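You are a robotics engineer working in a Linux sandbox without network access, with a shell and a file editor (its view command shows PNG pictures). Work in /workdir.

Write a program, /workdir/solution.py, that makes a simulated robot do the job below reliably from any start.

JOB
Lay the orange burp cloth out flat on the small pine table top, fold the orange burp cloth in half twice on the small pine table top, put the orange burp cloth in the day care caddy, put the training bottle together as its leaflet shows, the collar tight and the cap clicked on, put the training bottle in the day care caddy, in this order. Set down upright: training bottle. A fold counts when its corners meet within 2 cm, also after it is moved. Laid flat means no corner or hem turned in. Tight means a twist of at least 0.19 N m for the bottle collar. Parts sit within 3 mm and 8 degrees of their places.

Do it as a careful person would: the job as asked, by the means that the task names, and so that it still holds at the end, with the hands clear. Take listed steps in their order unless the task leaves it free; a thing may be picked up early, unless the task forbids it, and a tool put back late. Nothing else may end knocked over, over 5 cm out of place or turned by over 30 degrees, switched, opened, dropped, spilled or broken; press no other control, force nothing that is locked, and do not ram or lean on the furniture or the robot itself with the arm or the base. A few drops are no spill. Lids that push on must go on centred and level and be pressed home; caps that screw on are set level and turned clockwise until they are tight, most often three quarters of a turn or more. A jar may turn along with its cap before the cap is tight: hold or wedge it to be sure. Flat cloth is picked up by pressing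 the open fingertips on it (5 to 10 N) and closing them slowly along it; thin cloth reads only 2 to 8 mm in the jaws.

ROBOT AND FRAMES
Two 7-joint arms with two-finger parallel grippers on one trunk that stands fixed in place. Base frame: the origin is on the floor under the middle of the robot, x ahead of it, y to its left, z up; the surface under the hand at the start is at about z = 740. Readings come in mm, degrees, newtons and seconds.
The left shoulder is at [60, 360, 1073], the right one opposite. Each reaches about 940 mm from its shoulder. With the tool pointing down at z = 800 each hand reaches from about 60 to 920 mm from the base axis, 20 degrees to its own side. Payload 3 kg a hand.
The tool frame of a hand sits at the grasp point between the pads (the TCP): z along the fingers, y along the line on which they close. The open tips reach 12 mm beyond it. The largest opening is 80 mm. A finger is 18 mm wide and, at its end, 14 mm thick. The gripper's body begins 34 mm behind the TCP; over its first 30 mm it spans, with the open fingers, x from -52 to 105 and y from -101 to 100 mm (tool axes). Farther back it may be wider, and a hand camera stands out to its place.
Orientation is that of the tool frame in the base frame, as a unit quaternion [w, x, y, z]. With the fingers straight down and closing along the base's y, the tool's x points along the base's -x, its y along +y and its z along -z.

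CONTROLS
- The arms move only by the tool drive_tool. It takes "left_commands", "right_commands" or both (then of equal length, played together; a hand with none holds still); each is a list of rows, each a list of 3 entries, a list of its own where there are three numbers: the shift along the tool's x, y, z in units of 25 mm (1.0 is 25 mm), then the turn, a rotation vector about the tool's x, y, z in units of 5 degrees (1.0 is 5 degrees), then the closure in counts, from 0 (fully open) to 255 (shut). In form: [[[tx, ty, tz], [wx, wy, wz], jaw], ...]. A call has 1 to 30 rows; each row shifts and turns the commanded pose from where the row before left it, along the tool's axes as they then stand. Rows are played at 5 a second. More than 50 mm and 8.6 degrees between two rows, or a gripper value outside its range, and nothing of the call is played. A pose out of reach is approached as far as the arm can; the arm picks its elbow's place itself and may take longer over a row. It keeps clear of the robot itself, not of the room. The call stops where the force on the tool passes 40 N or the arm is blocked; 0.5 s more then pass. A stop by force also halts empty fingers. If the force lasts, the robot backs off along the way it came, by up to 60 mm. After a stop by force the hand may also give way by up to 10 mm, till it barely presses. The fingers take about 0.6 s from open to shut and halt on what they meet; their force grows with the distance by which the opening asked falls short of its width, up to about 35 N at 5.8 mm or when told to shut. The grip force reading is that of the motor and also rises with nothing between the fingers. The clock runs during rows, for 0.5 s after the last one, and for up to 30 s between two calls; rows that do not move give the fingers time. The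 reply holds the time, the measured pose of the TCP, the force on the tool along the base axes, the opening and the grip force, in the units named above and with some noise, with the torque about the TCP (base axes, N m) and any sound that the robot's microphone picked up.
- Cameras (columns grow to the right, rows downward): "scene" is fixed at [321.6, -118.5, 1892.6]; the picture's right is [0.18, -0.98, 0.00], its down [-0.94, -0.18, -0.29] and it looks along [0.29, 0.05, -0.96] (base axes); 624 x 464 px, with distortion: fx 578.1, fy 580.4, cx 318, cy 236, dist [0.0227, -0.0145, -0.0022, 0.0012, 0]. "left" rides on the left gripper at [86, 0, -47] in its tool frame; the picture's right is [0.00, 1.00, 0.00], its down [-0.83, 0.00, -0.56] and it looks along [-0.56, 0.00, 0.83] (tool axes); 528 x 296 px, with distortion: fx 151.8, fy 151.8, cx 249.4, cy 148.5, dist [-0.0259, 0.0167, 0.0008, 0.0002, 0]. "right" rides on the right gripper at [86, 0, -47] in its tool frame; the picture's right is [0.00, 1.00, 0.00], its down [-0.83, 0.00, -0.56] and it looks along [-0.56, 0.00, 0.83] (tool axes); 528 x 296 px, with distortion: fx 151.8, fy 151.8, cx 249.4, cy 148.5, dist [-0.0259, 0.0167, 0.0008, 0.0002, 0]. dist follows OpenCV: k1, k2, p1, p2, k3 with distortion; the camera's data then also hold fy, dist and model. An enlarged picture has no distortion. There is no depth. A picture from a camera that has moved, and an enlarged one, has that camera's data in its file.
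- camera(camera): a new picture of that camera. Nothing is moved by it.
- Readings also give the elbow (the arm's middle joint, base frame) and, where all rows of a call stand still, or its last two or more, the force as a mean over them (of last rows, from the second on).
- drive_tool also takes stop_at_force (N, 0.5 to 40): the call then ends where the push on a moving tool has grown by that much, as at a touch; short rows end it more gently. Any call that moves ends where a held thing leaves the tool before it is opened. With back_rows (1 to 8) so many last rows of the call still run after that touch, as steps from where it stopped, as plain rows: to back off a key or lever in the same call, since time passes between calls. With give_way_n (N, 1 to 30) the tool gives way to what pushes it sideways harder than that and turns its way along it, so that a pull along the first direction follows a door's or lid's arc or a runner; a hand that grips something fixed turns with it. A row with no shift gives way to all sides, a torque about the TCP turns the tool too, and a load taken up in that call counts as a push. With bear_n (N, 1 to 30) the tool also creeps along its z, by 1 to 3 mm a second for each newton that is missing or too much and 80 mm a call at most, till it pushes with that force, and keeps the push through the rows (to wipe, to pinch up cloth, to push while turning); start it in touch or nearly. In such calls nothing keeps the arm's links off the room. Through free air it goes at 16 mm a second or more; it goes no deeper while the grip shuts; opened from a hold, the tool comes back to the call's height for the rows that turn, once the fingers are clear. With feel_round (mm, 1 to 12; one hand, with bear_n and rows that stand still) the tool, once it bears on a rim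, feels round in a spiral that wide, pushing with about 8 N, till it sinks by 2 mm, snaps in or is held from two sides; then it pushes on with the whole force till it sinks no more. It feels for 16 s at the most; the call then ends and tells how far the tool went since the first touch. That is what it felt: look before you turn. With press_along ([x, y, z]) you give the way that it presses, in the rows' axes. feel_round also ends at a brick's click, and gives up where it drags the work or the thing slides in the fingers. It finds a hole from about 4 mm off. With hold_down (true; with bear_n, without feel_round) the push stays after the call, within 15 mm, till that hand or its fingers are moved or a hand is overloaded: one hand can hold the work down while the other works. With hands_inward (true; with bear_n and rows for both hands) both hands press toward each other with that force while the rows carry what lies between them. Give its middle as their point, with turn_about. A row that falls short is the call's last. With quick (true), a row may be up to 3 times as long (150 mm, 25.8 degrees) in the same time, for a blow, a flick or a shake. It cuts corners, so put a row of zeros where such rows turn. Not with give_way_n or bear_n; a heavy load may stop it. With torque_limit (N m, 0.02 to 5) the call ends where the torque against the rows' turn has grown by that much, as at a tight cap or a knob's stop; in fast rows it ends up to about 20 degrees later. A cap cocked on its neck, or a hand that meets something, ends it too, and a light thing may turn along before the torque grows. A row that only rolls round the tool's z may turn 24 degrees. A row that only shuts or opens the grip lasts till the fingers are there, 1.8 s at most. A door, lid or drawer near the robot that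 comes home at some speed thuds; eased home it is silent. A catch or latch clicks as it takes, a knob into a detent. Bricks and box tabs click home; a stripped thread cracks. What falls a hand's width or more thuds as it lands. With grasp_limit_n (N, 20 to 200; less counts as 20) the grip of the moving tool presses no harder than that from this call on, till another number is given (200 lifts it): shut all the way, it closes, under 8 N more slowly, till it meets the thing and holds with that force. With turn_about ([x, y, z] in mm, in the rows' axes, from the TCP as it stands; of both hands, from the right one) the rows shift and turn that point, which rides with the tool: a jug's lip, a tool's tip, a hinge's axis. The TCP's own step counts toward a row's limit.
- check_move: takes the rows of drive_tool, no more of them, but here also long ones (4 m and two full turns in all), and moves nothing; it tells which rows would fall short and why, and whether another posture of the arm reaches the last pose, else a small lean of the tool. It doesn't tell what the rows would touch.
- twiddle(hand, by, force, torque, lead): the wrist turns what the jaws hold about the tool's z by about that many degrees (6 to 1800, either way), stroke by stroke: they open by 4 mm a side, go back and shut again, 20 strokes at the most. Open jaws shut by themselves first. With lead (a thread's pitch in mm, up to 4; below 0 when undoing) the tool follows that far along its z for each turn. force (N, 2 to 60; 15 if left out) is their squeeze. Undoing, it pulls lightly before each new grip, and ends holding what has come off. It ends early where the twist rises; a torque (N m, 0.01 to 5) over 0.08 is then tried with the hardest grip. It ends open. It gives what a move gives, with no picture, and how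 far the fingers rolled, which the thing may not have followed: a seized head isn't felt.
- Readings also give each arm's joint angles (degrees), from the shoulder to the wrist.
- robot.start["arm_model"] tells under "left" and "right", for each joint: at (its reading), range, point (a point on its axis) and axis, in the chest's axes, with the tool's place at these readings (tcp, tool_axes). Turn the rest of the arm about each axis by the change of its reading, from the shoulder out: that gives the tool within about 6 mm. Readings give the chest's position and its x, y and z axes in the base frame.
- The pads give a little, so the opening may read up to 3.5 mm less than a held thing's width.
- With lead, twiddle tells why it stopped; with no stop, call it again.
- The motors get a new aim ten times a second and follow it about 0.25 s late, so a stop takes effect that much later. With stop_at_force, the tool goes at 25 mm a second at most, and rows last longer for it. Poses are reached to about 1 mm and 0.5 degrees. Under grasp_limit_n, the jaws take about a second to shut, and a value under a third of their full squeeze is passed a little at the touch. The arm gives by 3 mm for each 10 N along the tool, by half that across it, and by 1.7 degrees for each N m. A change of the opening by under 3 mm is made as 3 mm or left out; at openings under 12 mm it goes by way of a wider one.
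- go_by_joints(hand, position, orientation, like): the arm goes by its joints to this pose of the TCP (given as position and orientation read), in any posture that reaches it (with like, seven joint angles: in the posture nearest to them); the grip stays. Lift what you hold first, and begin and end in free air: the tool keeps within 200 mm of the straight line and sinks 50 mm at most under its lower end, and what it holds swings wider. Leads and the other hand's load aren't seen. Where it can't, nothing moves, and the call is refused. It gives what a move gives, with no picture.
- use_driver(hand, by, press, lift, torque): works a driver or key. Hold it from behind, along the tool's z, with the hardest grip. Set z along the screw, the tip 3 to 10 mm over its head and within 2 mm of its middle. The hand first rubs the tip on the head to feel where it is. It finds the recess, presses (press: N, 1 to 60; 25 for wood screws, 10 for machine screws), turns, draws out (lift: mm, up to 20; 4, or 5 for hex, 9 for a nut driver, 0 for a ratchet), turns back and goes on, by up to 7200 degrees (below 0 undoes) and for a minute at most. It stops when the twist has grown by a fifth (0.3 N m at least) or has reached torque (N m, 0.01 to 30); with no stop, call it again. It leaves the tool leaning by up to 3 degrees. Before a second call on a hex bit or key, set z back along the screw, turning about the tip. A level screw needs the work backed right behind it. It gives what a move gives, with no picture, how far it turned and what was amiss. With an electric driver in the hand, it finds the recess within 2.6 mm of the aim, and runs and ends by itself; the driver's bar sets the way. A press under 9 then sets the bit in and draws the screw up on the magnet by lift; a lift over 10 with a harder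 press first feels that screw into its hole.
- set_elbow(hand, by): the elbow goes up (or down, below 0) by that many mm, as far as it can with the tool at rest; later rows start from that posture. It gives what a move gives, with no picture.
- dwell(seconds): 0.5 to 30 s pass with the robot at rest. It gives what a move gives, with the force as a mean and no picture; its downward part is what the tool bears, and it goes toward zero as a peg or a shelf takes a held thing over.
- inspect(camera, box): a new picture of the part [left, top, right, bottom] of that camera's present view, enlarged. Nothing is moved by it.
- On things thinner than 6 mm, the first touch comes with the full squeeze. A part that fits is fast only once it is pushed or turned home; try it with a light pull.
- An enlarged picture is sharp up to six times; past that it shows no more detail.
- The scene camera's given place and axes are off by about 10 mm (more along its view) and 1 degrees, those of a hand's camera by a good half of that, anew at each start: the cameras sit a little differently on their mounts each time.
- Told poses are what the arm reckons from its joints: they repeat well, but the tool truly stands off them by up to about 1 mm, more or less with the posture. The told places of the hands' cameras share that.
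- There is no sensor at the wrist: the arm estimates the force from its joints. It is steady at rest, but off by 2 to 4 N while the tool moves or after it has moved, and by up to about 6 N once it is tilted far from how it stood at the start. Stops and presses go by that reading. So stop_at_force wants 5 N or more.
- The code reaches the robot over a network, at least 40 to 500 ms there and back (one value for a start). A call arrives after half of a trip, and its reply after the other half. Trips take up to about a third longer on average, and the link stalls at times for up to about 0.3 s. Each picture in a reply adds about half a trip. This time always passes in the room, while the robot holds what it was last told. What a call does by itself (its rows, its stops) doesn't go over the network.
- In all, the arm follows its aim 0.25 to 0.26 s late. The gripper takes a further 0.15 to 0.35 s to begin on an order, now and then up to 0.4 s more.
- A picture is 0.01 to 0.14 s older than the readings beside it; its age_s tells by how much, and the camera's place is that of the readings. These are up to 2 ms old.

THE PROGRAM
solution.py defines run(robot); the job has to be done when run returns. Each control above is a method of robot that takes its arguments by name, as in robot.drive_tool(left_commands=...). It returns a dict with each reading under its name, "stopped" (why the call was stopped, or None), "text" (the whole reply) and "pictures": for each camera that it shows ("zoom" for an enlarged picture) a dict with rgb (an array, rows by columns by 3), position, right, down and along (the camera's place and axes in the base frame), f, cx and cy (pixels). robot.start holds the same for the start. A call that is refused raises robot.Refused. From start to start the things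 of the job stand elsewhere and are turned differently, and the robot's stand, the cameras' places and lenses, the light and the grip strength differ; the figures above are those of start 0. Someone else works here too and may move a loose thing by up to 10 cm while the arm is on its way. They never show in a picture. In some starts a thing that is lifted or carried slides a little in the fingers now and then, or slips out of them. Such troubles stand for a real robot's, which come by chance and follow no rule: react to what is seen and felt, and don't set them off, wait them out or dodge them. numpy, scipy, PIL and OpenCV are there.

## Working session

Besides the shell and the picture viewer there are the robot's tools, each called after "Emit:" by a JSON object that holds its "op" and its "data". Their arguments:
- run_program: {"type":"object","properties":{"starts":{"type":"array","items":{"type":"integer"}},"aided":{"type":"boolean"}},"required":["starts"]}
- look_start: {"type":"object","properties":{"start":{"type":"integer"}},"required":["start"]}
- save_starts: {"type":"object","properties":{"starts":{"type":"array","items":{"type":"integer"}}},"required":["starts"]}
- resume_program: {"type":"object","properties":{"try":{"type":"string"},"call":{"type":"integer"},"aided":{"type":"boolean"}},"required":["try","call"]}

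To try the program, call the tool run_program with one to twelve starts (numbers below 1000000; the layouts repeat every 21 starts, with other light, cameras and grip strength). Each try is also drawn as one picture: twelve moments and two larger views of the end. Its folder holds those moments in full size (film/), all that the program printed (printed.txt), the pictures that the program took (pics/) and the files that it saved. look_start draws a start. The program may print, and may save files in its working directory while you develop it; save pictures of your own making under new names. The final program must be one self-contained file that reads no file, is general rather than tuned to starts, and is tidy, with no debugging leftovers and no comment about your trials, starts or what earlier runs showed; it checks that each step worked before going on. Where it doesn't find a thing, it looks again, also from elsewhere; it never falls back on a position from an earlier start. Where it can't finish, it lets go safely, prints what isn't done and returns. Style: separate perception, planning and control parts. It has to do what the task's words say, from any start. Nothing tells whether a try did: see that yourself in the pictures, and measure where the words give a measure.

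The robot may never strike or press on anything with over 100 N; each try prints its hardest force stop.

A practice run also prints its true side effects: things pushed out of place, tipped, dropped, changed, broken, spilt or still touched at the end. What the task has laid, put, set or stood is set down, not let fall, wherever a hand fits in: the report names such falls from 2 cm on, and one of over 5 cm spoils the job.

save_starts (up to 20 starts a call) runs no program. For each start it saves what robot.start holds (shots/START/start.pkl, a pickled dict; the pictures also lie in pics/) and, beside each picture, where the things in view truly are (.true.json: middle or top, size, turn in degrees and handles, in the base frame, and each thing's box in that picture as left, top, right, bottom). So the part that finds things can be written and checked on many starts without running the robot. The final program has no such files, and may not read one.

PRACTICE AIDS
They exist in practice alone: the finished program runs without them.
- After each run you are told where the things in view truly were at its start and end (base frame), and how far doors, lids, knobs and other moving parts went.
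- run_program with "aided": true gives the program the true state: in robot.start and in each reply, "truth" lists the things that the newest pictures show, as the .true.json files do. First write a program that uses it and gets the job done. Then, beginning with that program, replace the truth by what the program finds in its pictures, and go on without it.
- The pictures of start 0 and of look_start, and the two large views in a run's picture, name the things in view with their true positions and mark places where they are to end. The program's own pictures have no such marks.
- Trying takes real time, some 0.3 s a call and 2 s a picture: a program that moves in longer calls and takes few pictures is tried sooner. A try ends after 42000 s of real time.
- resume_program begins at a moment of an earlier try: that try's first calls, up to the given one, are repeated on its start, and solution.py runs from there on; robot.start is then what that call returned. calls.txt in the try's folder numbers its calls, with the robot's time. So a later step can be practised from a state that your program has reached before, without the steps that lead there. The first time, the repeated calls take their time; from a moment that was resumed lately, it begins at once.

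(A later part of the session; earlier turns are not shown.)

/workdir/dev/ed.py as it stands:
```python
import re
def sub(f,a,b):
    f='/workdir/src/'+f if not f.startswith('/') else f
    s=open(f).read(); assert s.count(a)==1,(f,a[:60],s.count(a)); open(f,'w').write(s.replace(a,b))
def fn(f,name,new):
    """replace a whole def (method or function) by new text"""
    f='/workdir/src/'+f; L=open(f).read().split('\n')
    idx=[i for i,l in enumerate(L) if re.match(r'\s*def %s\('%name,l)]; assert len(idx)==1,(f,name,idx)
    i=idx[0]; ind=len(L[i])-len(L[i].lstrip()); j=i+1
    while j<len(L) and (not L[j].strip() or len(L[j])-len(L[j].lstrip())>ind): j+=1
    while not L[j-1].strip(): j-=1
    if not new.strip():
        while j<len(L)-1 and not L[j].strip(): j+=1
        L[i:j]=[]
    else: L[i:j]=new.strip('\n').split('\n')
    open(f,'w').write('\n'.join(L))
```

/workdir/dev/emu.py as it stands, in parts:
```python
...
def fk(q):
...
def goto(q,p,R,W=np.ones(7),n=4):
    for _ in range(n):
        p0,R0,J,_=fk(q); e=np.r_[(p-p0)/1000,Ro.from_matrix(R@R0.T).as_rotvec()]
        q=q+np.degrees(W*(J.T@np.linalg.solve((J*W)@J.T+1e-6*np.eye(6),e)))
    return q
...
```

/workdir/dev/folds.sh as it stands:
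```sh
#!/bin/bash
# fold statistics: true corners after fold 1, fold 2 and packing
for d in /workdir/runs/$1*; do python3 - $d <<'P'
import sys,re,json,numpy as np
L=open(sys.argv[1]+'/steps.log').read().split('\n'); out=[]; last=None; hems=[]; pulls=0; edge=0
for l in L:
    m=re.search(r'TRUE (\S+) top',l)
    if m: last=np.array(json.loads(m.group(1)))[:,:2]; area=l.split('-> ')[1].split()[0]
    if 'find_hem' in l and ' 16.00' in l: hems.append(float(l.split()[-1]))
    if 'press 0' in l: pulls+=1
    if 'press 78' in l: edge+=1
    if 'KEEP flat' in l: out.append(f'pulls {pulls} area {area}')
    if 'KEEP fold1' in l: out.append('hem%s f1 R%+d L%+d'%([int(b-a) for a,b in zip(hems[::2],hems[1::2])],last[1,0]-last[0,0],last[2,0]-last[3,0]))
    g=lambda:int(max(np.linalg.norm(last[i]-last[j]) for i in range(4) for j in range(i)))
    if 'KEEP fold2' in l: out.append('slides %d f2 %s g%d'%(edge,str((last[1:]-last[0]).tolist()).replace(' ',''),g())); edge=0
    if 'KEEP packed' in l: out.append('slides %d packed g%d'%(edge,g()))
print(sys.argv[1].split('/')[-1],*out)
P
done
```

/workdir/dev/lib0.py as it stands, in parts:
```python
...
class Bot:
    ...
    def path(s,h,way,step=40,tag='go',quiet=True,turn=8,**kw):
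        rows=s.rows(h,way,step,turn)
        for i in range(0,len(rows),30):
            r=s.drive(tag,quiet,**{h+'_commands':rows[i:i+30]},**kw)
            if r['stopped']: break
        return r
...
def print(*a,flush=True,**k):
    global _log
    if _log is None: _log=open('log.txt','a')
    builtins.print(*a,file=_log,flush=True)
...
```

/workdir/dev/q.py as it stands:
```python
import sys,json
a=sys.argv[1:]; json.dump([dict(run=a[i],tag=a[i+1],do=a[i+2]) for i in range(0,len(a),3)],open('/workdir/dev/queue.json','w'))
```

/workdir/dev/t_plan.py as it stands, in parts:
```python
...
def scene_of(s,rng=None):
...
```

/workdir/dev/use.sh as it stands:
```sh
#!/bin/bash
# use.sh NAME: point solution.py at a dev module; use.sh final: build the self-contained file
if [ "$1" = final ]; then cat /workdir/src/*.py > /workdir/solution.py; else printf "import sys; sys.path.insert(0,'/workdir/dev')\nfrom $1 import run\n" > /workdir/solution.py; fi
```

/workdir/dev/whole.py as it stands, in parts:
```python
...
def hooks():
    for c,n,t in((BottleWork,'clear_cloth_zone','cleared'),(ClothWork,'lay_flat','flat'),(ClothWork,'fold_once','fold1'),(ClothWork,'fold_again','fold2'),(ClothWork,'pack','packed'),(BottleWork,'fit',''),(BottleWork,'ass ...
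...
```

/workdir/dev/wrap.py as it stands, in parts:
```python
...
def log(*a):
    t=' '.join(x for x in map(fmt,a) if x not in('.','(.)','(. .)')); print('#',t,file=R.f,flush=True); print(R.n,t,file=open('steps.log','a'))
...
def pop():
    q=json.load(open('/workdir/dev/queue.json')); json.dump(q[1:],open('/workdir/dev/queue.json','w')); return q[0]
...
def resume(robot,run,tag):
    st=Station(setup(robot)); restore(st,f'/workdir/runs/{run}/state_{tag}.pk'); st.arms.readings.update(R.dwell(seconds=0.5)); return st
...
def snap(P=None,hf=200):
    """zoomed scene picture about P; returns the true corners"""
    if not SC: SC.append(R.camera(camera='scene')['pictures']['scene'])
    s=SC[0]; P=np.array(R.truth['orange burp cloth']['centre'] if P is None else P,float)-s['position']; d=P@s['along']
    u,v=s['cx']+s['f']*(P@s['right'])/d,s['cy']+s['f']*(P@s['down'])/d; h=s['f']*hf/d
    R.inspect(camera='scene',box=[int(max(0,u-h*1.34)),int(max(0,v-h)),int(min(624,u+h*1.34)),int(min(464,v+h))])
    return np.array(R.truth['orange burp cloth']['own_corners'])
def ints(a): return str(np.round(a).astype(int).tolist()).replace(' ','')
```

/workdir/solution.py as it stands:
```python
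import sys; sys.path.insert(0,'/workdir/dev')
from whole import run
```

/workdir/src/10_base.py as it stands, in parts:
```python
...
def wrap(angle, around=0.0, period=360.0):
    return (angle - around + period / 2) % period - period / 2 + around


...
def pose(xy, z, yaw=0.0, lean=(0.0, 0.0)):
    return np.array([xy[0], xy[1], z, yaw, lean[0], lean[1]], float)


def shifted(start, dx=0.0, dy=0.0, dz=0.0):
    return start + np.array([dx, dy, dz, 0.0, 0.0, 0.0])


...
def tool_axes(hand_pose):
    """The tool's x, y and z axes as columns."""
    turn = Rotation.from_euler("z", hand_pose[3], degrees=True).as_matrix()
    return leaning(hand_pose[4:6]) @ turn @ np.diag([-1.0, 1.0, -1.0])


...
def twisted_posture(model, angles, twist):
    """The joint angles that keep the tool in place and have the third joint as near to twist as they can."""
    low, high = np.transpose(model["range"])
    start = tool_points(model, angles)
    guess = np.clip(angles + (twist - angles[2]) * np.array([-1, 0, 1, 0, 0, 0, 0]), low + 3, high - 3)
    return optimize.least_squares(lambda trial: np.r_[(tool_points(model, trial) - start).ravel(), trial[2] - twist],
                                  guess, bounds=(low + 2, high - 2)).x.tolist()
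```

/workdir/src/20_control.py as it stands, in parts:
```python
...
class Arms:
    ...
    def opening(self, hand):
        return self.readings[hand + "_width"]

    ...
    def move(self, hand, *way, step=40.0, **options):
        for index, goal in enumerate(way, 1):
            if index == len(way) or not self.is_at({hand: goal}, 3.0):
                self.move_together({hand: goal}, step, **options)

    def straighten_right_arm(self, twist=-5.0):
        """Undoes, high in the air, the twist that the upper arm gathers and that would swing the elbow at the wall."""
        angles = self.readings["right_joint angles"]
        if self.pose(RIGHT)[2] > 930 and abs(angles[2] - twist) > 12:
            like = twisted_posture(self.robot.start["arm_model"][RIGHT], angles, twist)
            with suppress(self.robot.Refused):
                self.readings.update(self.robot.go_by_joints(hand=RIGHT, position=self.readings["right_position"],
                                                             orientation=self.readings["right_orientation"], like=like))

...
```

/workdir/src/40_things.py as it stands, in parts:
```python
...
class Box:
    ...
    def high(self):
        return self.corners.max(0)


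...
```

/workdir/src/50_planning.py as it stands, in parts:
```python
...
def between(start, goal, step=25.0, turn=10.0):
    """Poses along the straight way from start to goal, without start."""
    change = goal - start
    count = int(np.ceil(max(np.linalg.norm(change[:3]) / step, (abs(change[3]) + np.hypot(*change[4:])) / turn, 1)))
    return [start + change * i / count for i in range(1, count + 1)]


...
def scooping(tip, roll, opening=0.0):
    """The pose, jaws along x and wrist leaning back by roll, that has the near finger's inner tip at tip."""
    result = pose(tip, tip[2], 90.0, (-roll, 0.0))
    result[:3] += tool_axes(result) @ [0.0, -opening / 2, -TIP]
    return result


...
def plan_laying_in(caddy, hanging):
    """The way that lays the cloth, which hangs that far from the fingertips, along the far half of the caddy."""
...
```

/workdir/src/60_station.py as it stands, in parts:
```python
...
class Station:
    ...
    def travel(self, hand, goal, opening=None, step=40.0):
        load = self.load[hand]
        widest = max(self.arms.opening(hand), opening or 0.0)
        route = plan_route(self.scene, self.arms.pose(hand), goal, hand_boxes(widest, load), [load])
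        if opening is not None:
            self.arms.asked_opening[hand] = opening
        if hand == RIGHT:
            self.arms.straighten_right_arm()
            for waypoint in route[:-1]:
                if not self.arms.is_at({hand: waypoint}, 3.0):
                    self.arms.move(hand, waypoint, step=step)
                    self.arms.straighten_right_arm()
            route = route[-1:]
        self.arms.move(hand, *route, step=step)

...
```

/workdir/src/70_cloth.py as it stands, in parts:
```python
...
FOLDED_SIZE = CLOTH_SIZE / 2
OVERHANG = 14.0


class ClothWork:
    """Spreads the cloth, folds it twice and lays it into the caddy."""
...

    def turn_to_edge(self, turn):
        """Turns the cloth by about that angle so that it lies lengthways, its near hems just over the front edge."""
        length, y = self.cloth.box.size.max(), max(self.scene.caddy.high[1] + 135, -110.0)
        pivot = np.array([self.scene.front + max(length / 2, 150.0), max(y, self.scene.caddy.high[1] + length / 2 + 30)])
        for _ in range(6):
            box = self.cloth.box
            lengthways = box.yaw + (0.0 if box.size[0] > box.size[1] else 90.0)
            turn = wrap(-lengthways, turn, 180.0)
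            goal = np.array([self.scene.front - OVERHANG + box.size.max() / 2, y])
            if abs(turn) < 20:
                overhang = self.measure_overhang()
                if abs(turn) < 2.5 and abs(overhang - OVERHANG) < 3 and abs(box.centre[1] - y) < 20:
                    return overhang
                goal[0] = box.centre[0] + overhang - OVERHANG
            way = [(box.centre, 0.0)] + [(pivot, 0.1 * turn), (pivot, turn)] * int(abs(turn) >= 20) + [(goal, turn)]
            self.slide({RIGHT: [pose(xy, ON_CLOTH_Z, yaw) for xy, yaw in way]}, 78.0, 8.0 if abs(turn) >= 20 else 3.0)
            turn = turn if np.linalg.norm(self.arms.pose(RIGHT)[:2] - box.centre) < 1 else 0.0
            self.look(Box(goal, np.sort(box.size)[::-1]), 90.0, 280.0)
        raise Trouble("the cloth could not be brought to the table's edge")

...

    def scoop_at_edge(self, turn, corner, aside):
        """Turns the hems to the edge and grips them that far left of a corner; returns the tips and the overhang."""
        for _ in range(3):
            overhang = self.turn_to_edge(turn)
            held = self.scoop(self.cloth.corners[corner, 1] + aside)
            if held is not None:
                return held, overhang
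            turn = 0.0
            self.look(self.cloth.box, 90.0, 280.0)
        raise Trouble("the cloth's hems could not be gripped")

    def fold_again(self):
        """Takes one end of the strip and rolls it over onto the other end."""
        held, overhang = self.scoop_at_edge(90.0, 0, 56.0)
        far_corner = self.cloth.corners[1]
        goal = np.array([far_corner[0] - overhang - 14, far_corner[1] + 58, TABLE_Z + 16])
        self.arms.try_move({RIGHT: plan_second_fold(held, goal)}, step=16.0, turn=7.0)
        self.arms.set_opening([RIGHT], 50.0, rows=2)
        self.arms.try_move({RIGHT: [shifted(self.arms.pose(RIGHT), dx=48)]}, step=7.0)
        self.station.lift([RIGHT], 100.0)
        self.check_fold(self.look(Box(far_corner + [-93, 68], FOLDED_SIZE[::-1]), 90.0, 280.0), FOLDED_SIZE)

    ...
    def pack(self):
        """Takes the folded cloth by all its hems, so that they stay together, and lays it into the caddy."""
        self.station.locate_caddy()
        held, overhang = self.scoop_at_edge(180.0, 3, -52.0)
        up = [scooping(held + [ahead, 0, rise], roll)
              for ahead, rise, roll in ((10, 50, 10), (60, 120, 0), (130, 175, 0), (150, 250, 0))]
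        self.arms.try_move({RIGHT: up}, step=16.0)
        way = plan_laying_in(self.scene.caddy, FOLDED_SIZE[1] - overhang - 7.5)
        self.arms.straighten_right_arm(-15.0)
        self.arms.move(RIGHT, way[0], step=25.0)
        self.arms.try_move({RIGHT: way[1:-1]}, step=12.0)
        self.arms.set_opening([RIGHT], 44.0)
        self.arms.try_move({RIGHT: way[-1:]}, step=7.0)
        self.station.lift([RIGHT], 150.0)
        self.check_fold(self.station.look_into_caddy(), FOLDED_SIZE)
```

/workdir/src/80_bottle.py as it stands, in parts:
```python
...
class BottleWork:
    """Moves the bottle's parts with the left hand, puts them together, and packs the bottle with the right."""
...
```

```bash
cd /workdir; cat dev/t_plan.py dev/devlib.py; cat dev/st.sh dev/cl.sh dev/bl.sh dev/elbow.py; dev/folds.sh 100; dev/folds.sh 104
```

```text
"""offline planning test on the layouts (and shuffled ones)"""
from devlib import *; import layouts
K=build(); globals().update({k:v for k,v in K.__dict__.items() if not k.startswith('__')})
NM=dict(zip(PARTS,['training bottle','name band','handle ring','air vent','bottle nipple','bottle collar','travel cap']))
LEAF={0:(920.8,-24.1,-2.1),2:(991.3,-43.7,8.6),8:(999.5,-159.9,-4.1),13:(940.9,46.7,-3.8)}
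def scene_of(s,rng=None):
    T=layouts.load(s); c=np.array(T['small pine table top']['top'][:2]); L=T.get('bottle leaflet')
    lf=Box(np.array(L['centre'][:2]),LEAFLET_SIZE,L['yaw']+90) if L else Box(np.array(LEAF[s][:2]),LEAFLET_SIZE,LEAF[s][2]) if s in LEAF else Box(c+[200,20],LEAFLET_SIZE,0)
    sc=Scene(Box(c,TABLE_SIZE),Box(np.array(T['day care caddy']['centre'][:2]),CADDY_SIZE,T['day care caddy']['yaw']+90),lf,{p:np.array(T[NM[p]]['centre'][:2]) for p in PARTS},handles=T['handle ring']['yaw'])
    C=np.array(T['orange burp cloth']['own_corners'])[:,:2]
    if rng is not None:
        T2=layouts.load(rng.integers(21)); c2=np.array(T2['small pine table top']['top'][:2])
        for _ in range(100):
            sc.places={p:np.array(T2[NM[p]]['centre'][:2])-c2+c+rng.normal(0,8,2) for p in PARTS}
            if min(lf.distance(v)-p.span for p,v in sc.places.items())>10: break
            T2=layouts.load(rng.integers(21)); c2=np.array(T2['small pine table top']['top'][:2])
        sc.handles=rng.uniform(0,180)
    return sc,C
def grasp(sc,part,place,pitches=PITCHES):
    p=plan_grasp(sc,LEFT,part,place,-90,pitches,sc.handles if sc.ring_z(part) else None)
    if p is None or p[1]<1: raise Trouble(f'{part.name} unreachable {p and p[1]} at {place}')
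    return p
def shift(sc,part,choose,out):
    g=grasp(sc,part,sc.places[part]); pitch=g[0][4:]@heading(g[0][3]); to=choose()
    p=plan_grasp(sc,LEFT,part,to,g[0][3],[pitch])
    if p is None: raise Trouble(f'{part.name} no set-down pitch {pitch} at {to}')
    out.append('%s p%d r%d/%d'%(part.name.split()[-1],pitch,min(g[1],99),min(p[1],99)))
    if part is RING: sc.handles+=p[0][3]-g[0][3]
    sc.places[part]=to
class Sim(BottleWork):
    def __init__(s,sc,out): s.scene=sc; s.out=out; s.station=types.SimpleNamespace(rest=lambda *a:0)
    def shift(s,part,choose): shift(s.scene,part,choose,s.out)
def trial(sc,C,out):
    Sim(sc,out).clear_cloth_zone()
    flat=plan_flat_cloth(sc)
    cl=Cloth(C,0,Box(C.mean(0),CLOTH_SIZE),find_corners(C))
    w=plan_spreading(sc,cl,flat); out.append('first %s'%[int(np.linalg.norm(cl.corners-w[h][0][:2],axis=1).argmin()) for h in w])
    cl=Cloth(C,0,flat,flat.corners+(cl.corners-flat.corners)*.5)
    for pair in({RIGHT:0,LEFT:2},{RIGHT:1,LEFT:3}):
        w=plan_corner_pull(sc,cl,flat,pair); out.append('in'+'/'.join('%d,%d,%d'%(np.linalg.norm(w[h][0][:2]-cl.corners[i])+.5,w[h][0][3],np.hypot(*w[h][0][4:])+.5) for h,i in pair.items()))
    w=plan_first_fold(sc,Cloth(flat.corners,0,flat,flat.corners)); out.append('lean%d/%d'%(abs(w[LEFT][0][5]),abs(w[RIGHT][0][5])))
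    shift(sc,BOTTLE,lambda:plan_bench(sc),out); out.append('bench%s'%sc.places[BOTTLE].round())
    for part in PARTS[1:]:
        p=plan_grasp(sc,LEFT,part,sc.places[part],0.0,[0],sc.handles if sc.ring_z(part) else None)
        if p is None or p[1]<5: shift(sc,part,lambda:plan_parking(sc,part,False),out)
        g=grasp(sc,part,sc.places[part],[0])
        if g[1]<6: out.append('%s tight %.0f'%(part.name,g[1]))
        del sc.places[part]; sc.fitted+=(part,)
    sc.places[WHOLE]=sc.places.pop(BOTTLE)
    fc=Box(sc.caddy.centre+[40,16],np.array([186,136.]))
    r=plan_standing_in(sc.caddy,Cloth(fc.corners,0,fc,fc.corners))
    p=plan_grasp(sc,RIGHT,WHOLE,sc.places[WHOLE],90,[r[4]],sc.handles); out.append('pack p%d %s'%(r[4],p and int(min(99,p[1]))))
if __name__=='__main__':
    N=int(sys.argv[1]) if len(sys.argv)>1 else 0; bad=0
    for i in range(N or 21):
        sc,C=scene_of(i%21,np.random.default_rng(i) if N else None); out=[]
        try: trial(sc,C,out); ok=1
        except Trouble as e: out.append('!!! '+str(e)); bad+=1; ok=0
        if not(N and ok): print(i,sc.table.centre.astype(int),*out,flush=True)
    print('bad',bad)
"""dev helpers: build the sources into a module, logging proxy"""
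import glob,types,sys,pickle,os,builtins,time,json
import numpy as np
np.set_printoptions(precision=1,suppress=True,linewidth=220)
def source(): return ''.join(open(f).read() for f in sorted(glob.glob('/workdir/src/*.py')))
def build(src=None):
    src=src or source()
    m=types.ModuleType('core'); sys.modules['core']=m
    import linecache; linecache.cache['core.py']=(len(src),None,src.splitlines(True),'core.py')
    exec(compile(src,'core.py','exec'),m.__dict__); return m
class Proxy:
    def __init__(s,robot):
        s.r=robot; s.start=robot.start; s.Refused=robot.Refused; s.truth={}; s.n=0; s.last=robot.start; s.note(robot.start); s.f=open('calls.log','a'); s.g=open('moves.pk','ab')
    def note(s,r):
        for t in r.get('truth') or []: s.truth[t['name']]=t
    def __getattr__(s,name):
        fn=getattr(s.r,name)
        def call(**k):
            r=fn(**k); s.n+=1; s.note(r)
            if name!='check_move': s.last=r
            if name in('drive_tool','go_by_joints'): pickle.dump((s.n,name,k,{a:b for a,b in r.items() if a not in('pictures','truth')}),s.g); s.g.flush()
            hs=[h for h in('left','right') if (h+'_commands' in k or k.get('hand')==h) and h+'_position' in r]
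            extra=[l[:130] for l in r['text'].split('\n') if not l.startswith(('left_','right_','time','chest','stops so far'))] if name in('drive_tool','go_by_joints') else ''
            print(s.n,r.get('time'),name,{a:b for a,b in k.items() if not a.endswith(('commands','position','orientation','like'))} or '',*[f"{h[0]}[{len(k.get(h+'_commands',[]))}] {r[h+'_position']} F{r[h+'_force']} Tz{r[h+'_ft_torque'][2]} w{r[h+'_width']} g{r[h+'_grasp_force']} E{[int(v) for v in r[h+'_elbow']]}"+(" J%s"%[round(v) for v in r[h+'_joint angles']] if h=='right' else '') for h in hs],extra or '',file=s.f,flush=True)
            return r
        return call
#!/bin/bash
# st.sh run from-pattern [exclude-regex]
for d in /workdir/runs/$1*; do echo "== $(basename $d)"; sed -n "/${2:-KEEP cleared}/,\$p" $d/steps.log | grep -Ev "press |KEEP|${3:-zzzz}" | sed -E 's/find_cloth \[[^]]*\] (\[[^]]*\]|450.00) (750.00 )?-> /C /' | cut -c1-${W:-200}; done
#!/bin/bash
grep -v '^#' /workdir/runs/$1/calls.log | sed -n "$2p" | sed -E "s/drive_tool +//; s/\"(left|right) joints allow a turn about the tool's z of: //g; s/the commanded pose is now the measured one//; s/, / /g" | cut -c1-${W:-260}
#!/bin/bash
# bl.sh RUN [from] [exclude]: compact bottle log
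for d in /workdir/runs/$1*; do echo "== $(basename $d)"; sed -n "/${2:-.}/,\$p" $d/steps.log | grep -Ev "KEEP|${3:-zzzz}" | sed -E 's/(find_upright .*\)) \[[^]]*\] \[[^]]*\] (2.00 )?->/\1 ->/; s/find_upright/U/; s/find_handles \[[^]]*\]/H/; s/\.00//g; s/  +/ /g; s/find_cloth \[[^]]*\] (\[[^]]*\]|450) (750 )?-> /C /' | cut -c1-${W:-150}; done
import re,sys,numpy as np
for r in sys.argv[2:]:
    print(r); out=[]; last=None; a,b=map(int,sys.argv[1].split(','))
    for l in open(f'/workdir/runs/{r}/calls.log'):
        m=re.search(r'r\[\d+\] \[([^\]]*)\].*?E\[([^\]]*)\]',l)
        if m and a<=int(l.split()[0])<=b:
            p=np.array([float(v) for v in m.group(1).split(',')]); e=np.array([int(v) for v in m.group(2).split(',')])
            if last is not None and np.abs(e-last).max()<25: continue
            last=e; u=p[:2]-[60,-360]; u/=np.linalg.norm(u); off=(e[0]-60)*-u[1]+(e[1]+360)*u[0]
            out.append(f"{l.split()[0]}:{p.astype(int).tolist()}y{e[1]}o{off:.0f}{'!' if 'leant' in l else ''}".replace(' ',''))
    print(' '.join(out))
100_start212 pulls 2 area 0.975 hem[10, 7] f1 R+1 L+10 slides 4 f2 [[0,0],[-9,15],[-10,4]] g17
100_start215 pulls 1 area 0.970 hem[4, 7] f1 R+4 L+6 slides 3 f2 [[1,3],[3,11],[6,3]] g11 slides 1 packed g13
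100_start218
100_start220 pulls 2 area 0.973 hem[6, 6] f1 R+2 L+5 slides 3 f2 [[1,1],[2,12],[3,5]] g12 slides 2 packed g13
100_start228
100_start230 pulls 2 area 0.980 hem[11, 5] f1 R+3 L+9 slides 5 f2 [[1,1],[-3,14],[-1,5]] g14 slides 2 packed g14
104_start212 pulls 2 area 0.971 pulls 3 area 0.983 hem[28, 11, 6] f1 R+3 L+3 slides 3 f2 [[1,2],[-8,7],[-6,4]] g10
104_start228 pulls 1 area 0.968 hem[8, 12] f1 R+15 L+3 slides 4 f2 [[7,11],[4,18],[7,14]] g18
```

```bash
cd /workdir; for r in 100_start215 100_start220 100_start230 104_start212 104_start228; do echo $r; n=$(grep "KEEP fold2" runs/$r/steps.log | awk '{print $1}'); s=$(grep " scoop " runs/$r/steps.log | tail -1 | awk '{print $1}'); grep -E "turn_to_edge" runs/$r/steps.log | tail -1; grep find_cloth runs/$r/steps.log | tail -2 | sed 's/.*TRUE//'; grep -v '^#' runs/$r/calls.log | sed -n "$((s-1)),$((s+5))p" | sed -E 's/.*(r\[[0-9]+\] \[[^]]*\]).*( w[0-9.]+).*/\1\2/' | tr '\n' ';'; echo; echo $n; done
```

```text
100_start215
200 turn_to_edge 180.00 -> 14.50
 [[400,-328,745],[398,-330,745],[395,-340,749],[392,-332,747]] top 760 0.28 gaps [3, 9, 14]
 [[400,-328,745],[398,-330,745],[395,-340,749],[392,-332,747]] top 760 0.28 gaps [3, 9, 14]
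r[13] [291.7, -91.5, 769.7] w80.0;r[10] [253.9, -91.1, 758.3] w3.0;r[21] [409.5, -91.0, 1003.8] w3.0;r[15] [603.1, -382.9, 1009.0] w3.0;r[29] [424.7, -382.1, 770.4] w3.0;r[1] [424.7, -382.0, 769.9] w43.9;r[6] [384.8, -380.7, 770.5] w43.9;
176
100_start220
255 turn_to_edge 180.00 -> 15.07
 [[396,-329,745],[395,-330,745],[395,-342,748],[392,-337,747]] top 758 0.28 gaps [1, 6, 13]
 [[396,-329,745],[395,-330,745],[395,-342,748],[392,-337,747]] top 758 0.28 gaps [1, 6, 13]
r[13] [291.7, -89.7, 769.9] w80.0;r[10] [254.6, -89.5, 757.3] w3.0;r[21] [408.2, -89.4, 1005.8] w3.0;r[15] [604.9, -380.2, 1010.8] w3.0;r[29] [426.5, -381.3, 770.7] w3.0;r[1] [426.8, -381.1, 770.4] w43.6;r[6] [386.3, -381.1, 769.8] w43.6;
214
100_start230
269 turn_to_edge 180.00 -> 14.59
 [[441,-378,745],[440,-379,745],[446,-392,748],[443,-383,747]] top 758 0.27 gaps [1, 10, 15]
 [[441,-378,745],[440,-379,745],[446,-392,748],[443,-383,747]] top 758 0.27 gaps [1, 10, 15]
r[16] [339.7, -91.7, 773.1] w79.9;r[10] [303.9, -90.6, 759.2] w3.1;r[21] [460.1, -92.4, 1002.7] w3.1;r[16] [654.3, -432.1, 1006.9] w3.1;r[1] [654.9, -432.3, 1010.2] w3.1;r[29] [475.4, -430.7, 770.4] w3.1;r[1] [475.4, -430.7, 770.5] w44.2;
228
104_start212
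295 turn_to_edge 180.00 -> 15.92
 [[436,-34,738],[435,-36,737],[444,-42,744],[442,-38,743]] top 755 0.27 gaps [2, 5, 13]
 [[580,-284,745],[579,-285,745],[746,-268,746],[594,-290,756]] top 787 0.29 gaps [1, 154, 168]
r[16] [487.2, -86.1, 773.0] w79.7;r[10] [453.4, -84.5, 759.6] w3.1;r[21] [607.7, -85.6, 1001.3] w2.7;r[0] [607.7, -85.3, 1001.3] w2.7;r[13] [802.1, -331.0, 1010.1] w2.7;r[28] [623.5, -332.4, 769.4] w2.9;r[1] [624.4, -332.0, 769.8] w43.6;
269
104_start228
266 turn_to_edge 180.00 -> 15.80
 [[602,-181,742],[609,-170,741],[606,-163,744],[609,-167,744]] top 768 0.28 gaps [13, 5, 19]
 [[245,-31,741],[239,-40,740],[242,-49,745],[238,-45,744]] top 758 0.28 gaps [11, 6, 19]
r[13] [292.1, -83.0, 769.7] w80.0;r[10] [256.3, -82.3, 762.0] w3.2;r[20] [409.7, -83.1, 999.8] w3.1;r[0] [409.6, -83.2, 1000.2] w3.1;r[15] [604.4, -383.1, 1009.3] w3.1;r[28] [425.7, -381.6, 769.7] w3.1;r[1] [426.1, -381.1, 769.8] w44.2;
236
```

```bash
cd /workdir; for r in 100_start212 100_start215 100_start220 100_start230 104_start212 104_start228 097_start0 098_start0; do echo $r; python3 - $r <<'P'
import sys,re
L=open(f'/workdir/runs/{sys.argv[1]}/steps.log').read().split('\n')
i=[k for k,l in enumerate(L) if 'turn_to_edge 90' in l]
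if i:
  i=i[-1]
  for l in L[i-4:i+8]:
    if 'KEEP' in l or 'fold_again' in l: continue
    l=re.sub(r'find_cloth .*?-> ','C ',l); l=re.sub(r'Box\S+ ?\S*\]\[[^]]*\]','',l)
    print('  ',l[:200])
    if 'C 0.2' in l: break
P
done
```

```text
100_start212
   211 press 78.00 -> True
   219 C 0.499 Box[ 616.2 -106.3][385.2 141.6]-1.4 [[439,-173],[802,-178],[810,-45],[425,-33]] TRUE [[806,-180,742],[806,-180,741],[437,-162,740],[440,-173,740]] top 758 0.5 gaps [1, 11, 369]
   222 find_front_edge Box[809.  -33.7][720. 935.]0.0 -106.35 -> 449.09 (true 450.00)
   222 find_hem [ 509.1 -106.3] 180.00 100.00 -> 72.44
   222 turn_to_edge 90.00 -> 12.44
   225 can_follow right ([ 437.3 -116.9  847.8   90.   -25.     0. ] [ 437.3 -116.9  767.8   90.   -25.     0. ] [ 441.3 -116.9  751.9   90.   -25.     0. ] [ 453.3 -116.9  743.9   90.   -25.     0. ] [ 
   228 scoop -116.95 -> [ 456.6 -116.9  745. ]
   237 C 0.262 Box[ 719.1 -107.6][191.3 145.7]0.4 [[628,-181],[813,-177],[806,-37],[626,-39]] TRUE [[816,-179,742],[816,-179,741],[807,-164,743],[806,-175,743]] top 759 0.28 gaps [1, 11, 18]
100_start215
   146 press 78.00 -> True
   154 C 0.500 Box[ 417.6 -110. ][387.3 146. ]-2.1 [[241,-172],[608,-178],[614,-45],[227,-34]] TRUE [[610,-180,741],[611,-177,741],[238,-166,740],[239,-173,740]] top 756 0.51 gaps [3, 7, 373]
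   157 find_front_edge Box[610.  -83.3][720. 935.]0.0 -110.01 -> 250.36 (true 250.00)
   157 find_hem [ 310.4 -110. ] 180.00 100.00 -> 72.81
   157 turn_to_edge 90.00 -> 12.81
   160 can_follow right ([ 238.5 -116.3  847.8   90.   -25.     0. ] [ 238.5 -116.3  767.8   90.   -25.     0. ] [ 242.5 -116.3  751.9   90.   -25.     0. ] [ 254.5 -116.3  743.9   90.   -25.     0. ] [ 
   162 can_follow right ([ 240.  -116.3  846.1   90.   -22.     0. ] [ 240.  -116.3  766.1   90.   -22.     0. ] [ 244.  -116.3  752.4   90.   -22.     0. ] [ 256.  -116.3  745.4   90.   -22.     0. ] [ 
   164 can_follow right ([ 241.3 -116.3  844.4   90.   -19.     0. ] [ 241.3 -116.3  764.4   90.   -19.     0. ] [ 245.3 -116.3  752.8   90.   -19.     0. ] [ 257.3 -116.3  746.9   90.   -19.     0. ] [ 
   167 scoop -116.30 -> [ 257.9 -116.3  745. ]
   176 C 0.263 Box[ 518.  -112.3][195.8 146.1]-0.7 [[420,-181],[610,-177],[616,-42],[426,-38]] TRUE [[605,-181,741],[606,-178,741],[608,-170,745],[611,-178,744]] top 756 0.28 gaps [3, 9, 12]
100_start220
   184 press 78.00 -> True
   192 C 0.499 Box[ 417.5 -108.6][386.1 142.4]-1.3 [[240,-174],[609,-175],[608,-43],[226,-36]] TRUE [[612,-176,741],[613,-176,741],[238,-169,740],[239,-175,740]] top 756 0.51 gaps [1, 6, 375]
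   195 find_front_edge 0.0 -108.62 -> 249.22 (true 250.00)
   195 find_hem [ 309.2 -108.6] 180.00 100.00 -> 73.45
   195 turn_to_edge 90.00 -> 13.45
   198 can_follow right ([ 237.4 -117.6  847.8   90.   -25.     0. ] [ 237.4 -117.6  767.8   90.   -25.     0. ] [ 241.4 -117.6  751.9   90.   -25.     0. ] [ 253.4 -117.6  743.9   90.   -25.     0. ] [ 
   200 can_follow right ([ 238.8 -117.6  846.1   90.   -22.     0. ] [ 238.8 -117.6  766.1   90.   -22.     0. ] [ 242.8 -117.6  752.4   90.   -22.     0. ] [ 254.8 -117.6  745.4   90.   -22.     0. ] [ 
   202 can_follow right ([ 240.1 -117.6  844.4   90.   -19.     0. ] [ 240.1 -117.6  764.4   90.   -19.     0. ] [ 244.1 -117.6  752.8   90.   -19.     0. ] [ 256.1 -117.6  746.9   90.   -19.     0. ] [ 
   205 scoop -117.56 -> [ 256.7 -117.6  745. ]
   214 C 0.265 Box[ 517.6 -108.6][193. 146.]0.0 [[422,-180],[607,-177],[613,-38],[424,-38]] TRUE [[608,-178,741],[609,-177,741],[610,-166,744],[611,-173,743]] top 756 0.28 gaps [1, 7, 13]
100_start230
   202 press 78.00 -> True
   210 C 0.495 Box[ 468.9 -108.8][382.3 144.3]-1.6 [[293,-172],[658,-177],[662,-44],[281,-32]] TRUE [[659,-179,741],[660,-178,741],[289,-162,741],[291,-171,741]] top 757 0.51 gaps [1, 9, 371]
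   213 find_front_edge Box[ 660.6 -132.7][720. 935.]0.0 -108.83 -> 300.91 (true 300.00)
   213 find_hem [ 360.9 -108.8] 180.00 100.00 -> 73.39
   213 turn_to_edge 90.00 -> 13.39
   216 can_follow right ([ 289.1 -115.7  847.8   90.   -25.     0. ] [ 289.1 -115.7  767.8   90.   -25.     0. ] [ 293.1 -115.7  751.9   90.   -25.     0. ] [ 305.1 -115.7  743.9   90.   -25.     0. ] [ 
   219 scoop -115.68 -> [ 308.4 -115.7  745. ]
   228 C 0.260 Box[ 568.2 -110.2][193. 145.]0.0 [[475,-180],[660,-179],[665,-41],[475,-40]] TRUE [[660,-180,741],[661,-179,741],[657,-166,744],[659,-175,744]] top 755 0.27 gaps [1, 9, 15]
104_start212
   242 press 78.00 -> True
   250 C 0.499 Box[ 619.3 -103.6][377.2 149. ]-1.5 [[436,-166],[806,-170],[806,-35],[433,-27]] TRUE [[811,-171,741],[812,-169,741],[436,-163,740],[437,-166,740]] top 756 0.51 gaps [2, 3, 376]
   253 find_front_edge 0.0 -103.61 -> 448.72 (true 450.00)
   253 find_hem [ 508.7 -103.6] 180.00 100.00 -> 72.69
   253 turn_to_edge 90.00 -> 12.69
   256 can_follow right ([ 436.9 -109.6  847.8   90.   -25.     0. ] [ 436.9 -109.6  767.8   90.   -25.     0. ] [ 440.9 -109.6  751.9   90.   -25.     0. ] [ 452.9 -109.6  743.9   90.   -25.     0. ] [ 
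   259 scoop -109.60 -> [ 456.2 -109.6  745. ]
   269 C 0.260 Box[ 717.9 -104.3][192.4 145.4]1.9 [[627,-178],[814,-170],[811,-33],[625,-35]] TRUE [[817,-171,741],[818,-169,741],[809,-164,744],[811,-167,743]] top 759 0.28 gaps [2, 4, 11]
104_start228
   204 press 78.00 -> True
   212 C 0.499 Box[ 416.9 -109.6][387.3 145.3]-1.7 [[240,-173],[605,-169],[612,-46],[225,-35]] TRUE [[602,-181,742],[609,-170,741],[238,-169,740],[238,-173,741]] top 757 0.51 gaps [13, 4, 371]
   216 find_front_edge Box[610.  -82.9][720. 935.]0.0 -109.60 -> 249.66 (true 250.00)
   216 find_hem [ 309.7 -109.6] 180.00 100.00 -> 74.22
   216 turn_to_edge 90.00 -> 14.22
   219 can_follow right ([ 237.8 -117.   847.8   90.   -25.     0. ] [ 237.8 -117.   767.8   90.   -25.     0. ] [ 241.8 -117.   751.9   90.   -25.     0. ] [ 253.8 -117.   743.9   90.   -25.     0. ] [ 
   221 can_follow right ([ 239.3 -117.   846.1   90.   -22.     0. ] [ 239.3 -117.   766.1   90.   -22.     0. ] [ 243.3 -117.   752.4   90.   -22.     0. ] [ 255.3 -117.   745.4   90.   -22.     0. ] [ 
   223 can_follow right ([ 240.6 -117.   844.4   90.   -19.     0. ] [ 240.6 -117.   764.4   90.   -19.     0. ] [ 244.6 -117.   752.8   90.   -19.     0. ] [ 256.6 -117.   746.9   90.   -19.     0. ] [ 
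   226 scoop -116.96 -> [ 257.2 -117.   745. ]
   236 C 0.271 Box[ 512.1 -106.5][193.2 155.8]1.1 [[421,-182],[599,-181],[606,-28],[416,-41]] TRUE [[602,-181,742],[609,-170,741],[606,-163,744],[609,-167,744]] top 768 0.28 gaps [13, 5, 19]
097_start0
098_start0
```

```bash
cd /workdir; cat > dev/e5.py <<'E'
from wrap import *
import wrap,whole
def watch(a):
    for n in('try_move','set_opening','follow'):
        pass
    drive=a.drive
    def w(*x,**k):
        r=drive(*x,**k); p=a.pose(RIGHT)
        if p[2]<860: C=snap([p[0]+60,p[1],740],230); log('W',ints(p[:3]),'w',a.opening(RIGHT),ints(C))
        return r
    a.drive=w
def run(robot):
    q=pop(); st=resume(robot,q['run'],q['tag']); whole.hooks(); b=BottleWork(st); c=ClothWork(st)
    try: exec(q['do'],dict(globals(),st=st,b=b,c=c,a=st.arms,R=wrap.R))
    except Trouble as e: log('TROUBLE',str(e)); print('TROUBLE',e); traceback.print_exc(file=open('trouble.txt','w'))
E
dev/use.sh e5; python dev/q.py 104_start212 fold1 "c.look(Box(np.array([619,-103.]),np.array([377,149.])),90,280); c.turn_to_edge=lambda t:c.measure_overhang(); watch(a); a.ROWS_PER_CALL=12; c.fold_again()"; grep -n "^25[0-4] " runs/104_start212/calls.txt | cut -c1-150; sed -n 1,3p runs/104_start212/calls.txt | cut -c1-150
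```

```text
250:250 388.8 s inspect
251:251 390.4 s drive_tool
252:252 391.5 s drive_tool
253:253 391.6 s inspect
254:254 393.2 s drive_tool
1 1.3 s drive_tool
2 3.0 s drive_tool
3 3.1 s camera
```

```bash
cd /workdir; python - <<'E'
s=open('dev/e5.py').read()
i=s.index('def watch'); j=s.index('def run')
s=s[:i]+'''def watch(a,zmax=860):
    R=wrap.R; drive=R.drive_tool
    def w(**k):
        r=drive(**k); p=np.array(r['right_position'])
        if p[2]<zmax: C=snap([p[0]+60,p[1],740],230); log('W',ints(p[:3]),'w',r['right_width'],'F',ints(r['right_force']),ints(C))
        return r
    R.drive_tool=w
'''+s[j:]
open('dev/e5.py','w').write(s)
E
python dev/q.py 104_start212 fold1 "c.look(Box(np.array([619,-103.]),np.array([377,149.])),90,280); c.turn_to_edge=lambda t:c.measure_overhang(); watch(a); a.ROWS_PER_CALL=8; c.fold_again()"
```

```text
(no output)
```

Emit:
{"op": "resume_program", "data": {"try": "104_start212", "call": 250, "aided": true}}

```text
start 212: the program ran to its end; ended at 427 s after 41 calls; force stops 0; side effects: none; picture: runs/105_start212/film.png
truly, at the start (base frame, mm): orange burp cloth middle [690.0, 0.0, 751.0], its own corners [[612.0, -114.0, 741.0], [857.0, -139.0, 746.0], [768.0, 117.0, 741.0], [522.0, 138.0, 742.0]], 60% lying open; small pine table top top [810.0, -33.0, 740.0], turned 90.0 degrees; day caddy top [670.0, -345.0, 744.0], turned -90.0 degrees; training bottle middle [731.0, 284.0, 789.0], turned -76.0 degrees; name band middle [779.0, 173.0, 749.0], turned -108.0 degrees; handle ring middle [498.0, 272.0, 757.0], turned -50.0 degrees; air vent middle [686.0, 386.0, 751.0], turned -135.0 degrees; bottle nipple middle [822.0, 291.0, 758.0], turned -51.0 degrees; bottle collar middle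 [635.0, 175.0, 752.0], turned 114.0 degrees; travel cap middle [545.0, 410.0, 761.0], turned -78.0 degrees; day care caddy middle [670.0, -345.0, 770.0], turned -90.0 degrees; lemon bar middle [600.0, 532.0, 754.0], turned -89.0 degrees
truly, at the end (base frame, mm): orange burp cloth middle [720.0, -106.0, 742.0], its own corners [[813.0, -172.0, 742.0], [814.0, -170.0, 741.0], [808.0, -165.0, 745.0], [811.0, -168.0, 744.0]], 28% lying open; small pine table top top [810.0, -33.0, 740.0], turned 90.0 degrees; day caddy top [670.0, -345.0, 744.0], turned -90.0 degrees; training bottle middle [783.0, 382.0, 789.0], turned -78.0 degrees; name band middle [742.0, 240.0, 749.0], turned -23.0 degrees; handle ring middle [498.0, 272.0, 757.0], turned -50.0 degrees; air vent middle [686.0, 386.0, 751.0], turned -135.0 degrees; bottle nipple middle [822.0, 291.0, 758.0], turned -51.0 degrees; bottle collar middle [633.0, 230.0, 752.0], turned 90.0 degrees; travel cap middle [545.0, 410.0, 761.0], turned -78.0 degrees; bottle leaflet middle [992.0, -47.0, 873.0], turned -82.0 degrees; day care caddy middle [670.0, -345.0, 770.0], turned -90.0 degrees; lemon bar middle [600.0, 532.0, 754.0], turned -89.0 degrees
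truly, parts that move: brown pizza box inner wall turns from 90 (shut) to 0 (open) degrees: -0 at the start, -0 to -0 on the way, -0 at the end
```

```bash
cd /workdir; grep " W " runs/105_start212/steps.log | cut -c1-170; grep find_cloth runs/105_start212/steps.log | sed 's/find_cloth .*-> //' | cut -c1-220
```

```text
10 W [441,-109,848] w 79.90 F [0,2,3] [[811,-171,741],[812,-169,741],[436,-163,740],[437,-166,740]]
13 W [441,-109,767] w 79.90 F [-2,1,4] [[811,-171,741],[812,-169,741],[436,-163,740],[437,-166,740]]
15 W [468,-110,742] w 79.90 F [-2,0,1] [[811,-171,741],[812,-169,741],[436,-163,740],[437,-166,740]]
17 W [487,-110,773] w 79.90 F [-1,0,1] [[811,-171,741],[812,-169,741],[442,-163,756],[442,-166,756]]
19 W [460,-110,761] w 2.20 F [-1,0,5] [[811,-171,741],[812,-169,741],[446,-162,764],[445,-164,765]]
21 W [452,-110,760] w 2.30 F [3,1,12] [[809,-171,742],[810,-169,741],[439,-162,763],[438,-164,764]]
23 W [531,-109,804] w 2.20 F [-2,1,1] [[807,-172,742],[808,-169,741],[528,-163,814],[533,-166,814]]
25 W [650,-110,796] w 2.20 F [-2,0,-1] [[807,-172,742],[808,-169,741],[648,-163,805],[650,-166,806]]
27 W [766,-110,768] w 2.20 F [-2,0,2] [[807,-172,741],[808,-169,741],[762,-163,778],[770,-166,778]]
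29 W [779,-110,764] w 2.20 F [-3,1,6] [[813,-172,741],[814,-170,741],[776,-162,775],[788,-165,774]]
31 W [779,-110,762] w 49.70 F [-1,1,3] [[813,-172,741],[814,-170,741],[806,-164,754],[809,-167,754]]
33 W [818,-110,761] w 49.70 F [-1,-3,2] [[813,-172,742],[814,-170,741],[808,-165,745],[811,-168,744]]
35 W [819,-111,772] w 49.70 F [0,-1,2] [[813,-172,742],[814,-170,741],[808,-165,745],[811,-168,744]]
3 0.497 Box[ 619.2 -103.6][377.9 149. ]-1.5 [[436,-166],[806,-168],[806,-34],[434,-26]] TRUE [[811,-171,741],[812,-169,741],[436,-163,740],[437,-166,740]] top 756 0.51 gaps [2, 3, 376]
41 0.259 Box[ 716.1 -105.2][193.1 145.3]1.3 [[624,-176],[808,-172],[810,-34],[622,-36]] TRUE [[813,-172,742],[814,-170,741],[808,-165,745],[811,-168,744]] top 757 0.28 gaps [2, 4, 9]
```

```bash
cd /workdir; python - <<'E'
import sys; sys.path.insert(0,'dev')
from ed import *
sub('70_cloth.py','OVERHANG = 14.0\n','STRIP_OVERHANG, STACK_OVERHANG = 14.0, 20.0\n')
sub('70_cloth.py','def turn_to_edge(self, turn):','def turn_to_edge(self, turn, wanted):')
sub('70_cloth.py','its near hems just over the front edge."""','its near hems as far as wanted over the edge."""')
sub('70_cloth.py','self.scene.front - OVERHANG + box','self.scene.front - wanted + box')
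sub('70_cloth.py','abs(overhang - OVERHANG) < 3','abs(overhang - wanted) < 3')
sub('70_cloth.py','+ overhang - OVERHANG','+ overhang - wanted')
sub('70_cloth.py','def scoop_at_edge(self, turn, corner, aside):','def scoop_at_edge(self, turn, wanted, corner, aside):')
sub('70_cloth.py','self.turn_to_edge(turn)\n','self.turn_to_edge(turn, wanted)\n')
sub('70_cloth.py','scoop_at_edge(90.0, 0, 56.0)','scoop_at_edge(90.0, STRIP_OVERHANG, 0, 56.0)')
sub('70_cloth.py','scoop_at_edge(180.0, 3, -52.0)','scoop_at_edge(180.0, STACK_OVERHANG, 3, -52.0)')
sub('70_cloth.py','far_corner[1] + 58','far_corner[1] + 55')
sub('70_cloth.py','''        self.arms.straighten_right_arm(-15.0)
        self.arms.move(RIGHT, way[0], step=25.0)
''','''        self.arms.straighten_right_arm()
        self.arms.move(RIGHT, way[0], step=25.0)
        self.arms.straighten_right_arm()
''')
E
cat > dev/t_arm.py <<'E'
from t_plan import *; import emu
from emu import fk,goto
def run_way(q,a,ways,log):
    for b in ways:
        for p in between(a,b,12,5):
            q=goto(q,p[:3]-[0,0,1073],tool_axes(p)); log.append((fk(q)[3][3],q.copy()))
        a=b
    return q
def solve(p,twist):
    best=None
    q=np.array([0,0,0,120,0,60,0.]); p0,R0,_,_=fk(q); a=pose(p0+[0,0,1073],p0[2]+1073,0)
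    q=run_way(q,a,[pose(p,p[2],0),p],[])
    return straighten(q,twist,0)
def straighten(q,tw,tol=12):
    return np.array(twisted_posture(emu.M,q,tw)) if abs(q[2]-tw)>tol else q
for s in range(21):
    sc,C=scene_of(s); wall=sc.table.centre[1]-462; out=[]
    held=np.array([sc.front+7.5,max(sc.caddy.high[1]+135,-110)+20,745])
    top=scooping(held+[150,0,250],0); way=plan_laying_in(sc.caddy,158)
    for t1,t2,tol in((-15,None,12),(-5,-5,12),(-5,-5,5),(-5,0,5),(-5,5,5)):
        q=solve(top,t1); L=[]; q=run_way(q,top,way[:1],L)
        if t2 is not None: q=straighten(q,t2,tol)
        q=run_way(q,way[0],way[1:]+[shifted(way[-1],dz=150)],L)
        E=np.array([l[0] for l in L]); out.append('%4d j1 %3d'%(E[:,1].min()-wall,L[-14][1][0]))
    print(s,sc.table.centre.astype(int),*out,sep=' | ')
E
cd dev; python t_arm.py
```

```text
0 | [710 -82] |  164 j1  19 |  178 j1   1 |  178 j1   1 |  175 j1  -2 |  166 j1  -6
1 | [760 -82] |  189 j1  17 |  185 j1  10 |  181 j1   1 |  175 j1  -2 |  164 j1  -6
2 | [810 -32] |  166 j1  20 |  154 j1  12 |  147 j1   7 |  141 j1   3 |  133 j1  -1
3 | [ 710 -133] |  209 j1  14 |  214 j1  -4 |  214 j1  -4 |  205 j1  -8 |  196 j1 -12
4 | [760 -32] |  149 j1  22 |  145 j1  14 |  142 j1   7 |  140 j1   3 |  134 j1   0
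5 | [610 -82] |   92 j1  18 |  173 j1  -1 |  173 j1  -1 |  173 j1  -3 |  169 j1  -5
6 | [710 -83] |  165 j1  19 |  179 j1   1 |  179 j1   1 |  176 j1  -2 |  167 j1  -6
7 | [710 -82] |  164 j1  19 |  178 j1   1 |  178 j1   1 |  175 j1  -2 |  166 j1  -6
8 | [ 810 -132] |  243 j1  11 |  229 j1   4 |  217 j1  -2 |  204 j1  -7 |  191 j1 -11
9 | [760 -33] |  150 j1  22 |  146 j1  14 |  143 j1   7 |  141 j1   3 |  135 j1   0
10 | [610 -83] |   93 j1  18 |  174 j1  -1 |  174 j1  -1 |  174 j1  -3 |  170 j1  -5
11 | [610 -82] |   92 j1  18 |  173 j1  -1 |  173 j1  -1 |  173 j1  -3 |  169 j1  -5
12 | [ 710 -133] |  209 j1  14 |  214 j1  -4 |  214 j1  -4 |  205 j1  -8 |  196 j1 -12
13 | [710 -33] |  124 j1  24 |  130 j1  16 |  136 j1   7 |  139 j1   3 |  136 j1   0
14 | [710 -83] |  165 j1  19 |  179 j1   1 |  179 j1   1 |  176 j1  -2 |  167 j1  -6
15 | [760 -82] |  189 j1  17 |  185 j1  10 |  181 j1   1 |  175 j1  -2 |  164 j1  -6
16 | [710 -82] |  164 j1  19 |  178 j1   1 |  178 j1   1 |  175 j1  -2 |  166 j1  -6
17 | [710 -33] |  124 j1  24 |  130 j1  16 |  136 j1   7 |  139 j1   3 |  136 j1   0
18 | [610 -82] |   92 j1  18 |  173 j1  -1 |  173 j1  -1 |  173 j1  -3 |  169 j1  -5
19 | [710 -82] |  164 j1  19 |  178 j1   1 |  178 j1   1 |  175 j1  -2 |  166 j1  -6
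20 | [ 660 -132] |  176 j1  15 |  210 j1  -6 |  210 j1  -6 |  203 j1  -9 |  196 j1 -13
```

```bash
cd /workdir; python - <<'E'
import sys; sys.path.insert(0,'dev')
from ed import *
sub('20_control.py','abs(angles[2] - twist) > 12','abs(angles[2] - twist) > 8')
E
python dev/q.py 104_start212 fold2 "c.look(Box(np.array([718,-104.]),np.array([193,145.])),90,280); sc=c.scoop; c.scoop=lambda y:(watch(a,1005),setattr(a,'ROWS_PER_CALL',12),sc(y))[2]; c.pack()" 100_start215 fold2 "c.look(Box(np.array([518,-112.]),np.array([193,145.])),90,280); sc=c.scoop; c.scoop=lambda y:(watch(a,1005),setattr(a,'ROWS_PER_CALL',12),sc(y))[2]; c.pack()"
```

```text
(no output)
```

Emit:
{"op": "resume_program", "data": {"try": "104_start212", "call": 269, "aided": true}}

```text
start 212: the program ran to its end; ended at 537 s after 91 calls; force stops 0; side effects: none; picture: runs/106_start212/film.png
truly, at the start (base frame, mm): orange burp cloth middle [690.0, 0.0, 751.0], its own corners [[612.0, -114.0, 741.0], [857.0, -139.0, 746.0], [768.0, 117.0, 741.0], [522.0, 138.0, 742.0]], 60% lying open; small pine table top top [810.0, -33.0, 740.0], turned 90.0 degrees; day caddy top [670.0, -345.0, 744.0], turned -90.0 degrees; training bottle middle [731.0, 284.0, 789.0], turned -76.0 degrees; name band middle [779.0, 173.0, 749.0], turned -108.0 degrees; handle ring middle [498.0, 272.0, 757.0], turned -50.0 degrees; air vent middle [686.0, 386.0, 751.0], turned -135.0 degrees; bottle nipple middle [822.0, 291.0, 758.0], turned -51.0 degrees; bottle collar middle [635.0, 175.0, 752.0], turned 114.0 degrees; travel cap middle [545.0, 410.0, 761.0], turned -78.0 degrees; day care caddy middle [670.0, -345.0, 770.0], turned -90.0 degrees; lemon bar middle [600.0, 532.0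, 754.0], turned -89.0 degrees
truly, at the end (base frame, mm): orange burp cloth middle [681.0, -343.0, 746.0], its own corners [[584.0, -279.0, 746.0], [585.0, -280.0, 745.0], [595.0, -287.0, 748.0], [592.0, -283.0, 747.0]], 27% lying open; small pine table top top [810.0, -33.0, 740.0], turned 90.0 degrees; day caddy top [670.0, -345.0, 744.0], turned -90.0 degrees; training bottle middle [783.0, 382.0, 789.0], turned -78.0 degrees; name band middle [742.0, 240.0, 749.0], turned -23.0 degrees; handle ring middle [498.0, 272.0, 757.0], turned -50.0 degrees; air vent middle [686.0, 386.0, 751.0], turned -135.0 degrees; bottle nipple middle [822.0, 291.0, 758.0], turned -51.0 degrees; bottle collar middle [633.0, 230.0, 752.0], turned 90.0 degrees; travel cap middle [545.0, 410.0, 761.0], turned -78.0 degrees; day care caddy middle [670.0, -345.0, 770.0], turned -90.0 degrees; bottle leaflet middle [992.0, -47.0, 873.0], turned -82.0 degrees; lemon bar middle [600.0, 532.0, 754.0], turned -89.0 degrees
truly, parts that move: brown pizza box inner wall turns from 90 (shut) to 0 (open) degrees: -0 at the start, -0 to -0 on the way, -0 at the end
```

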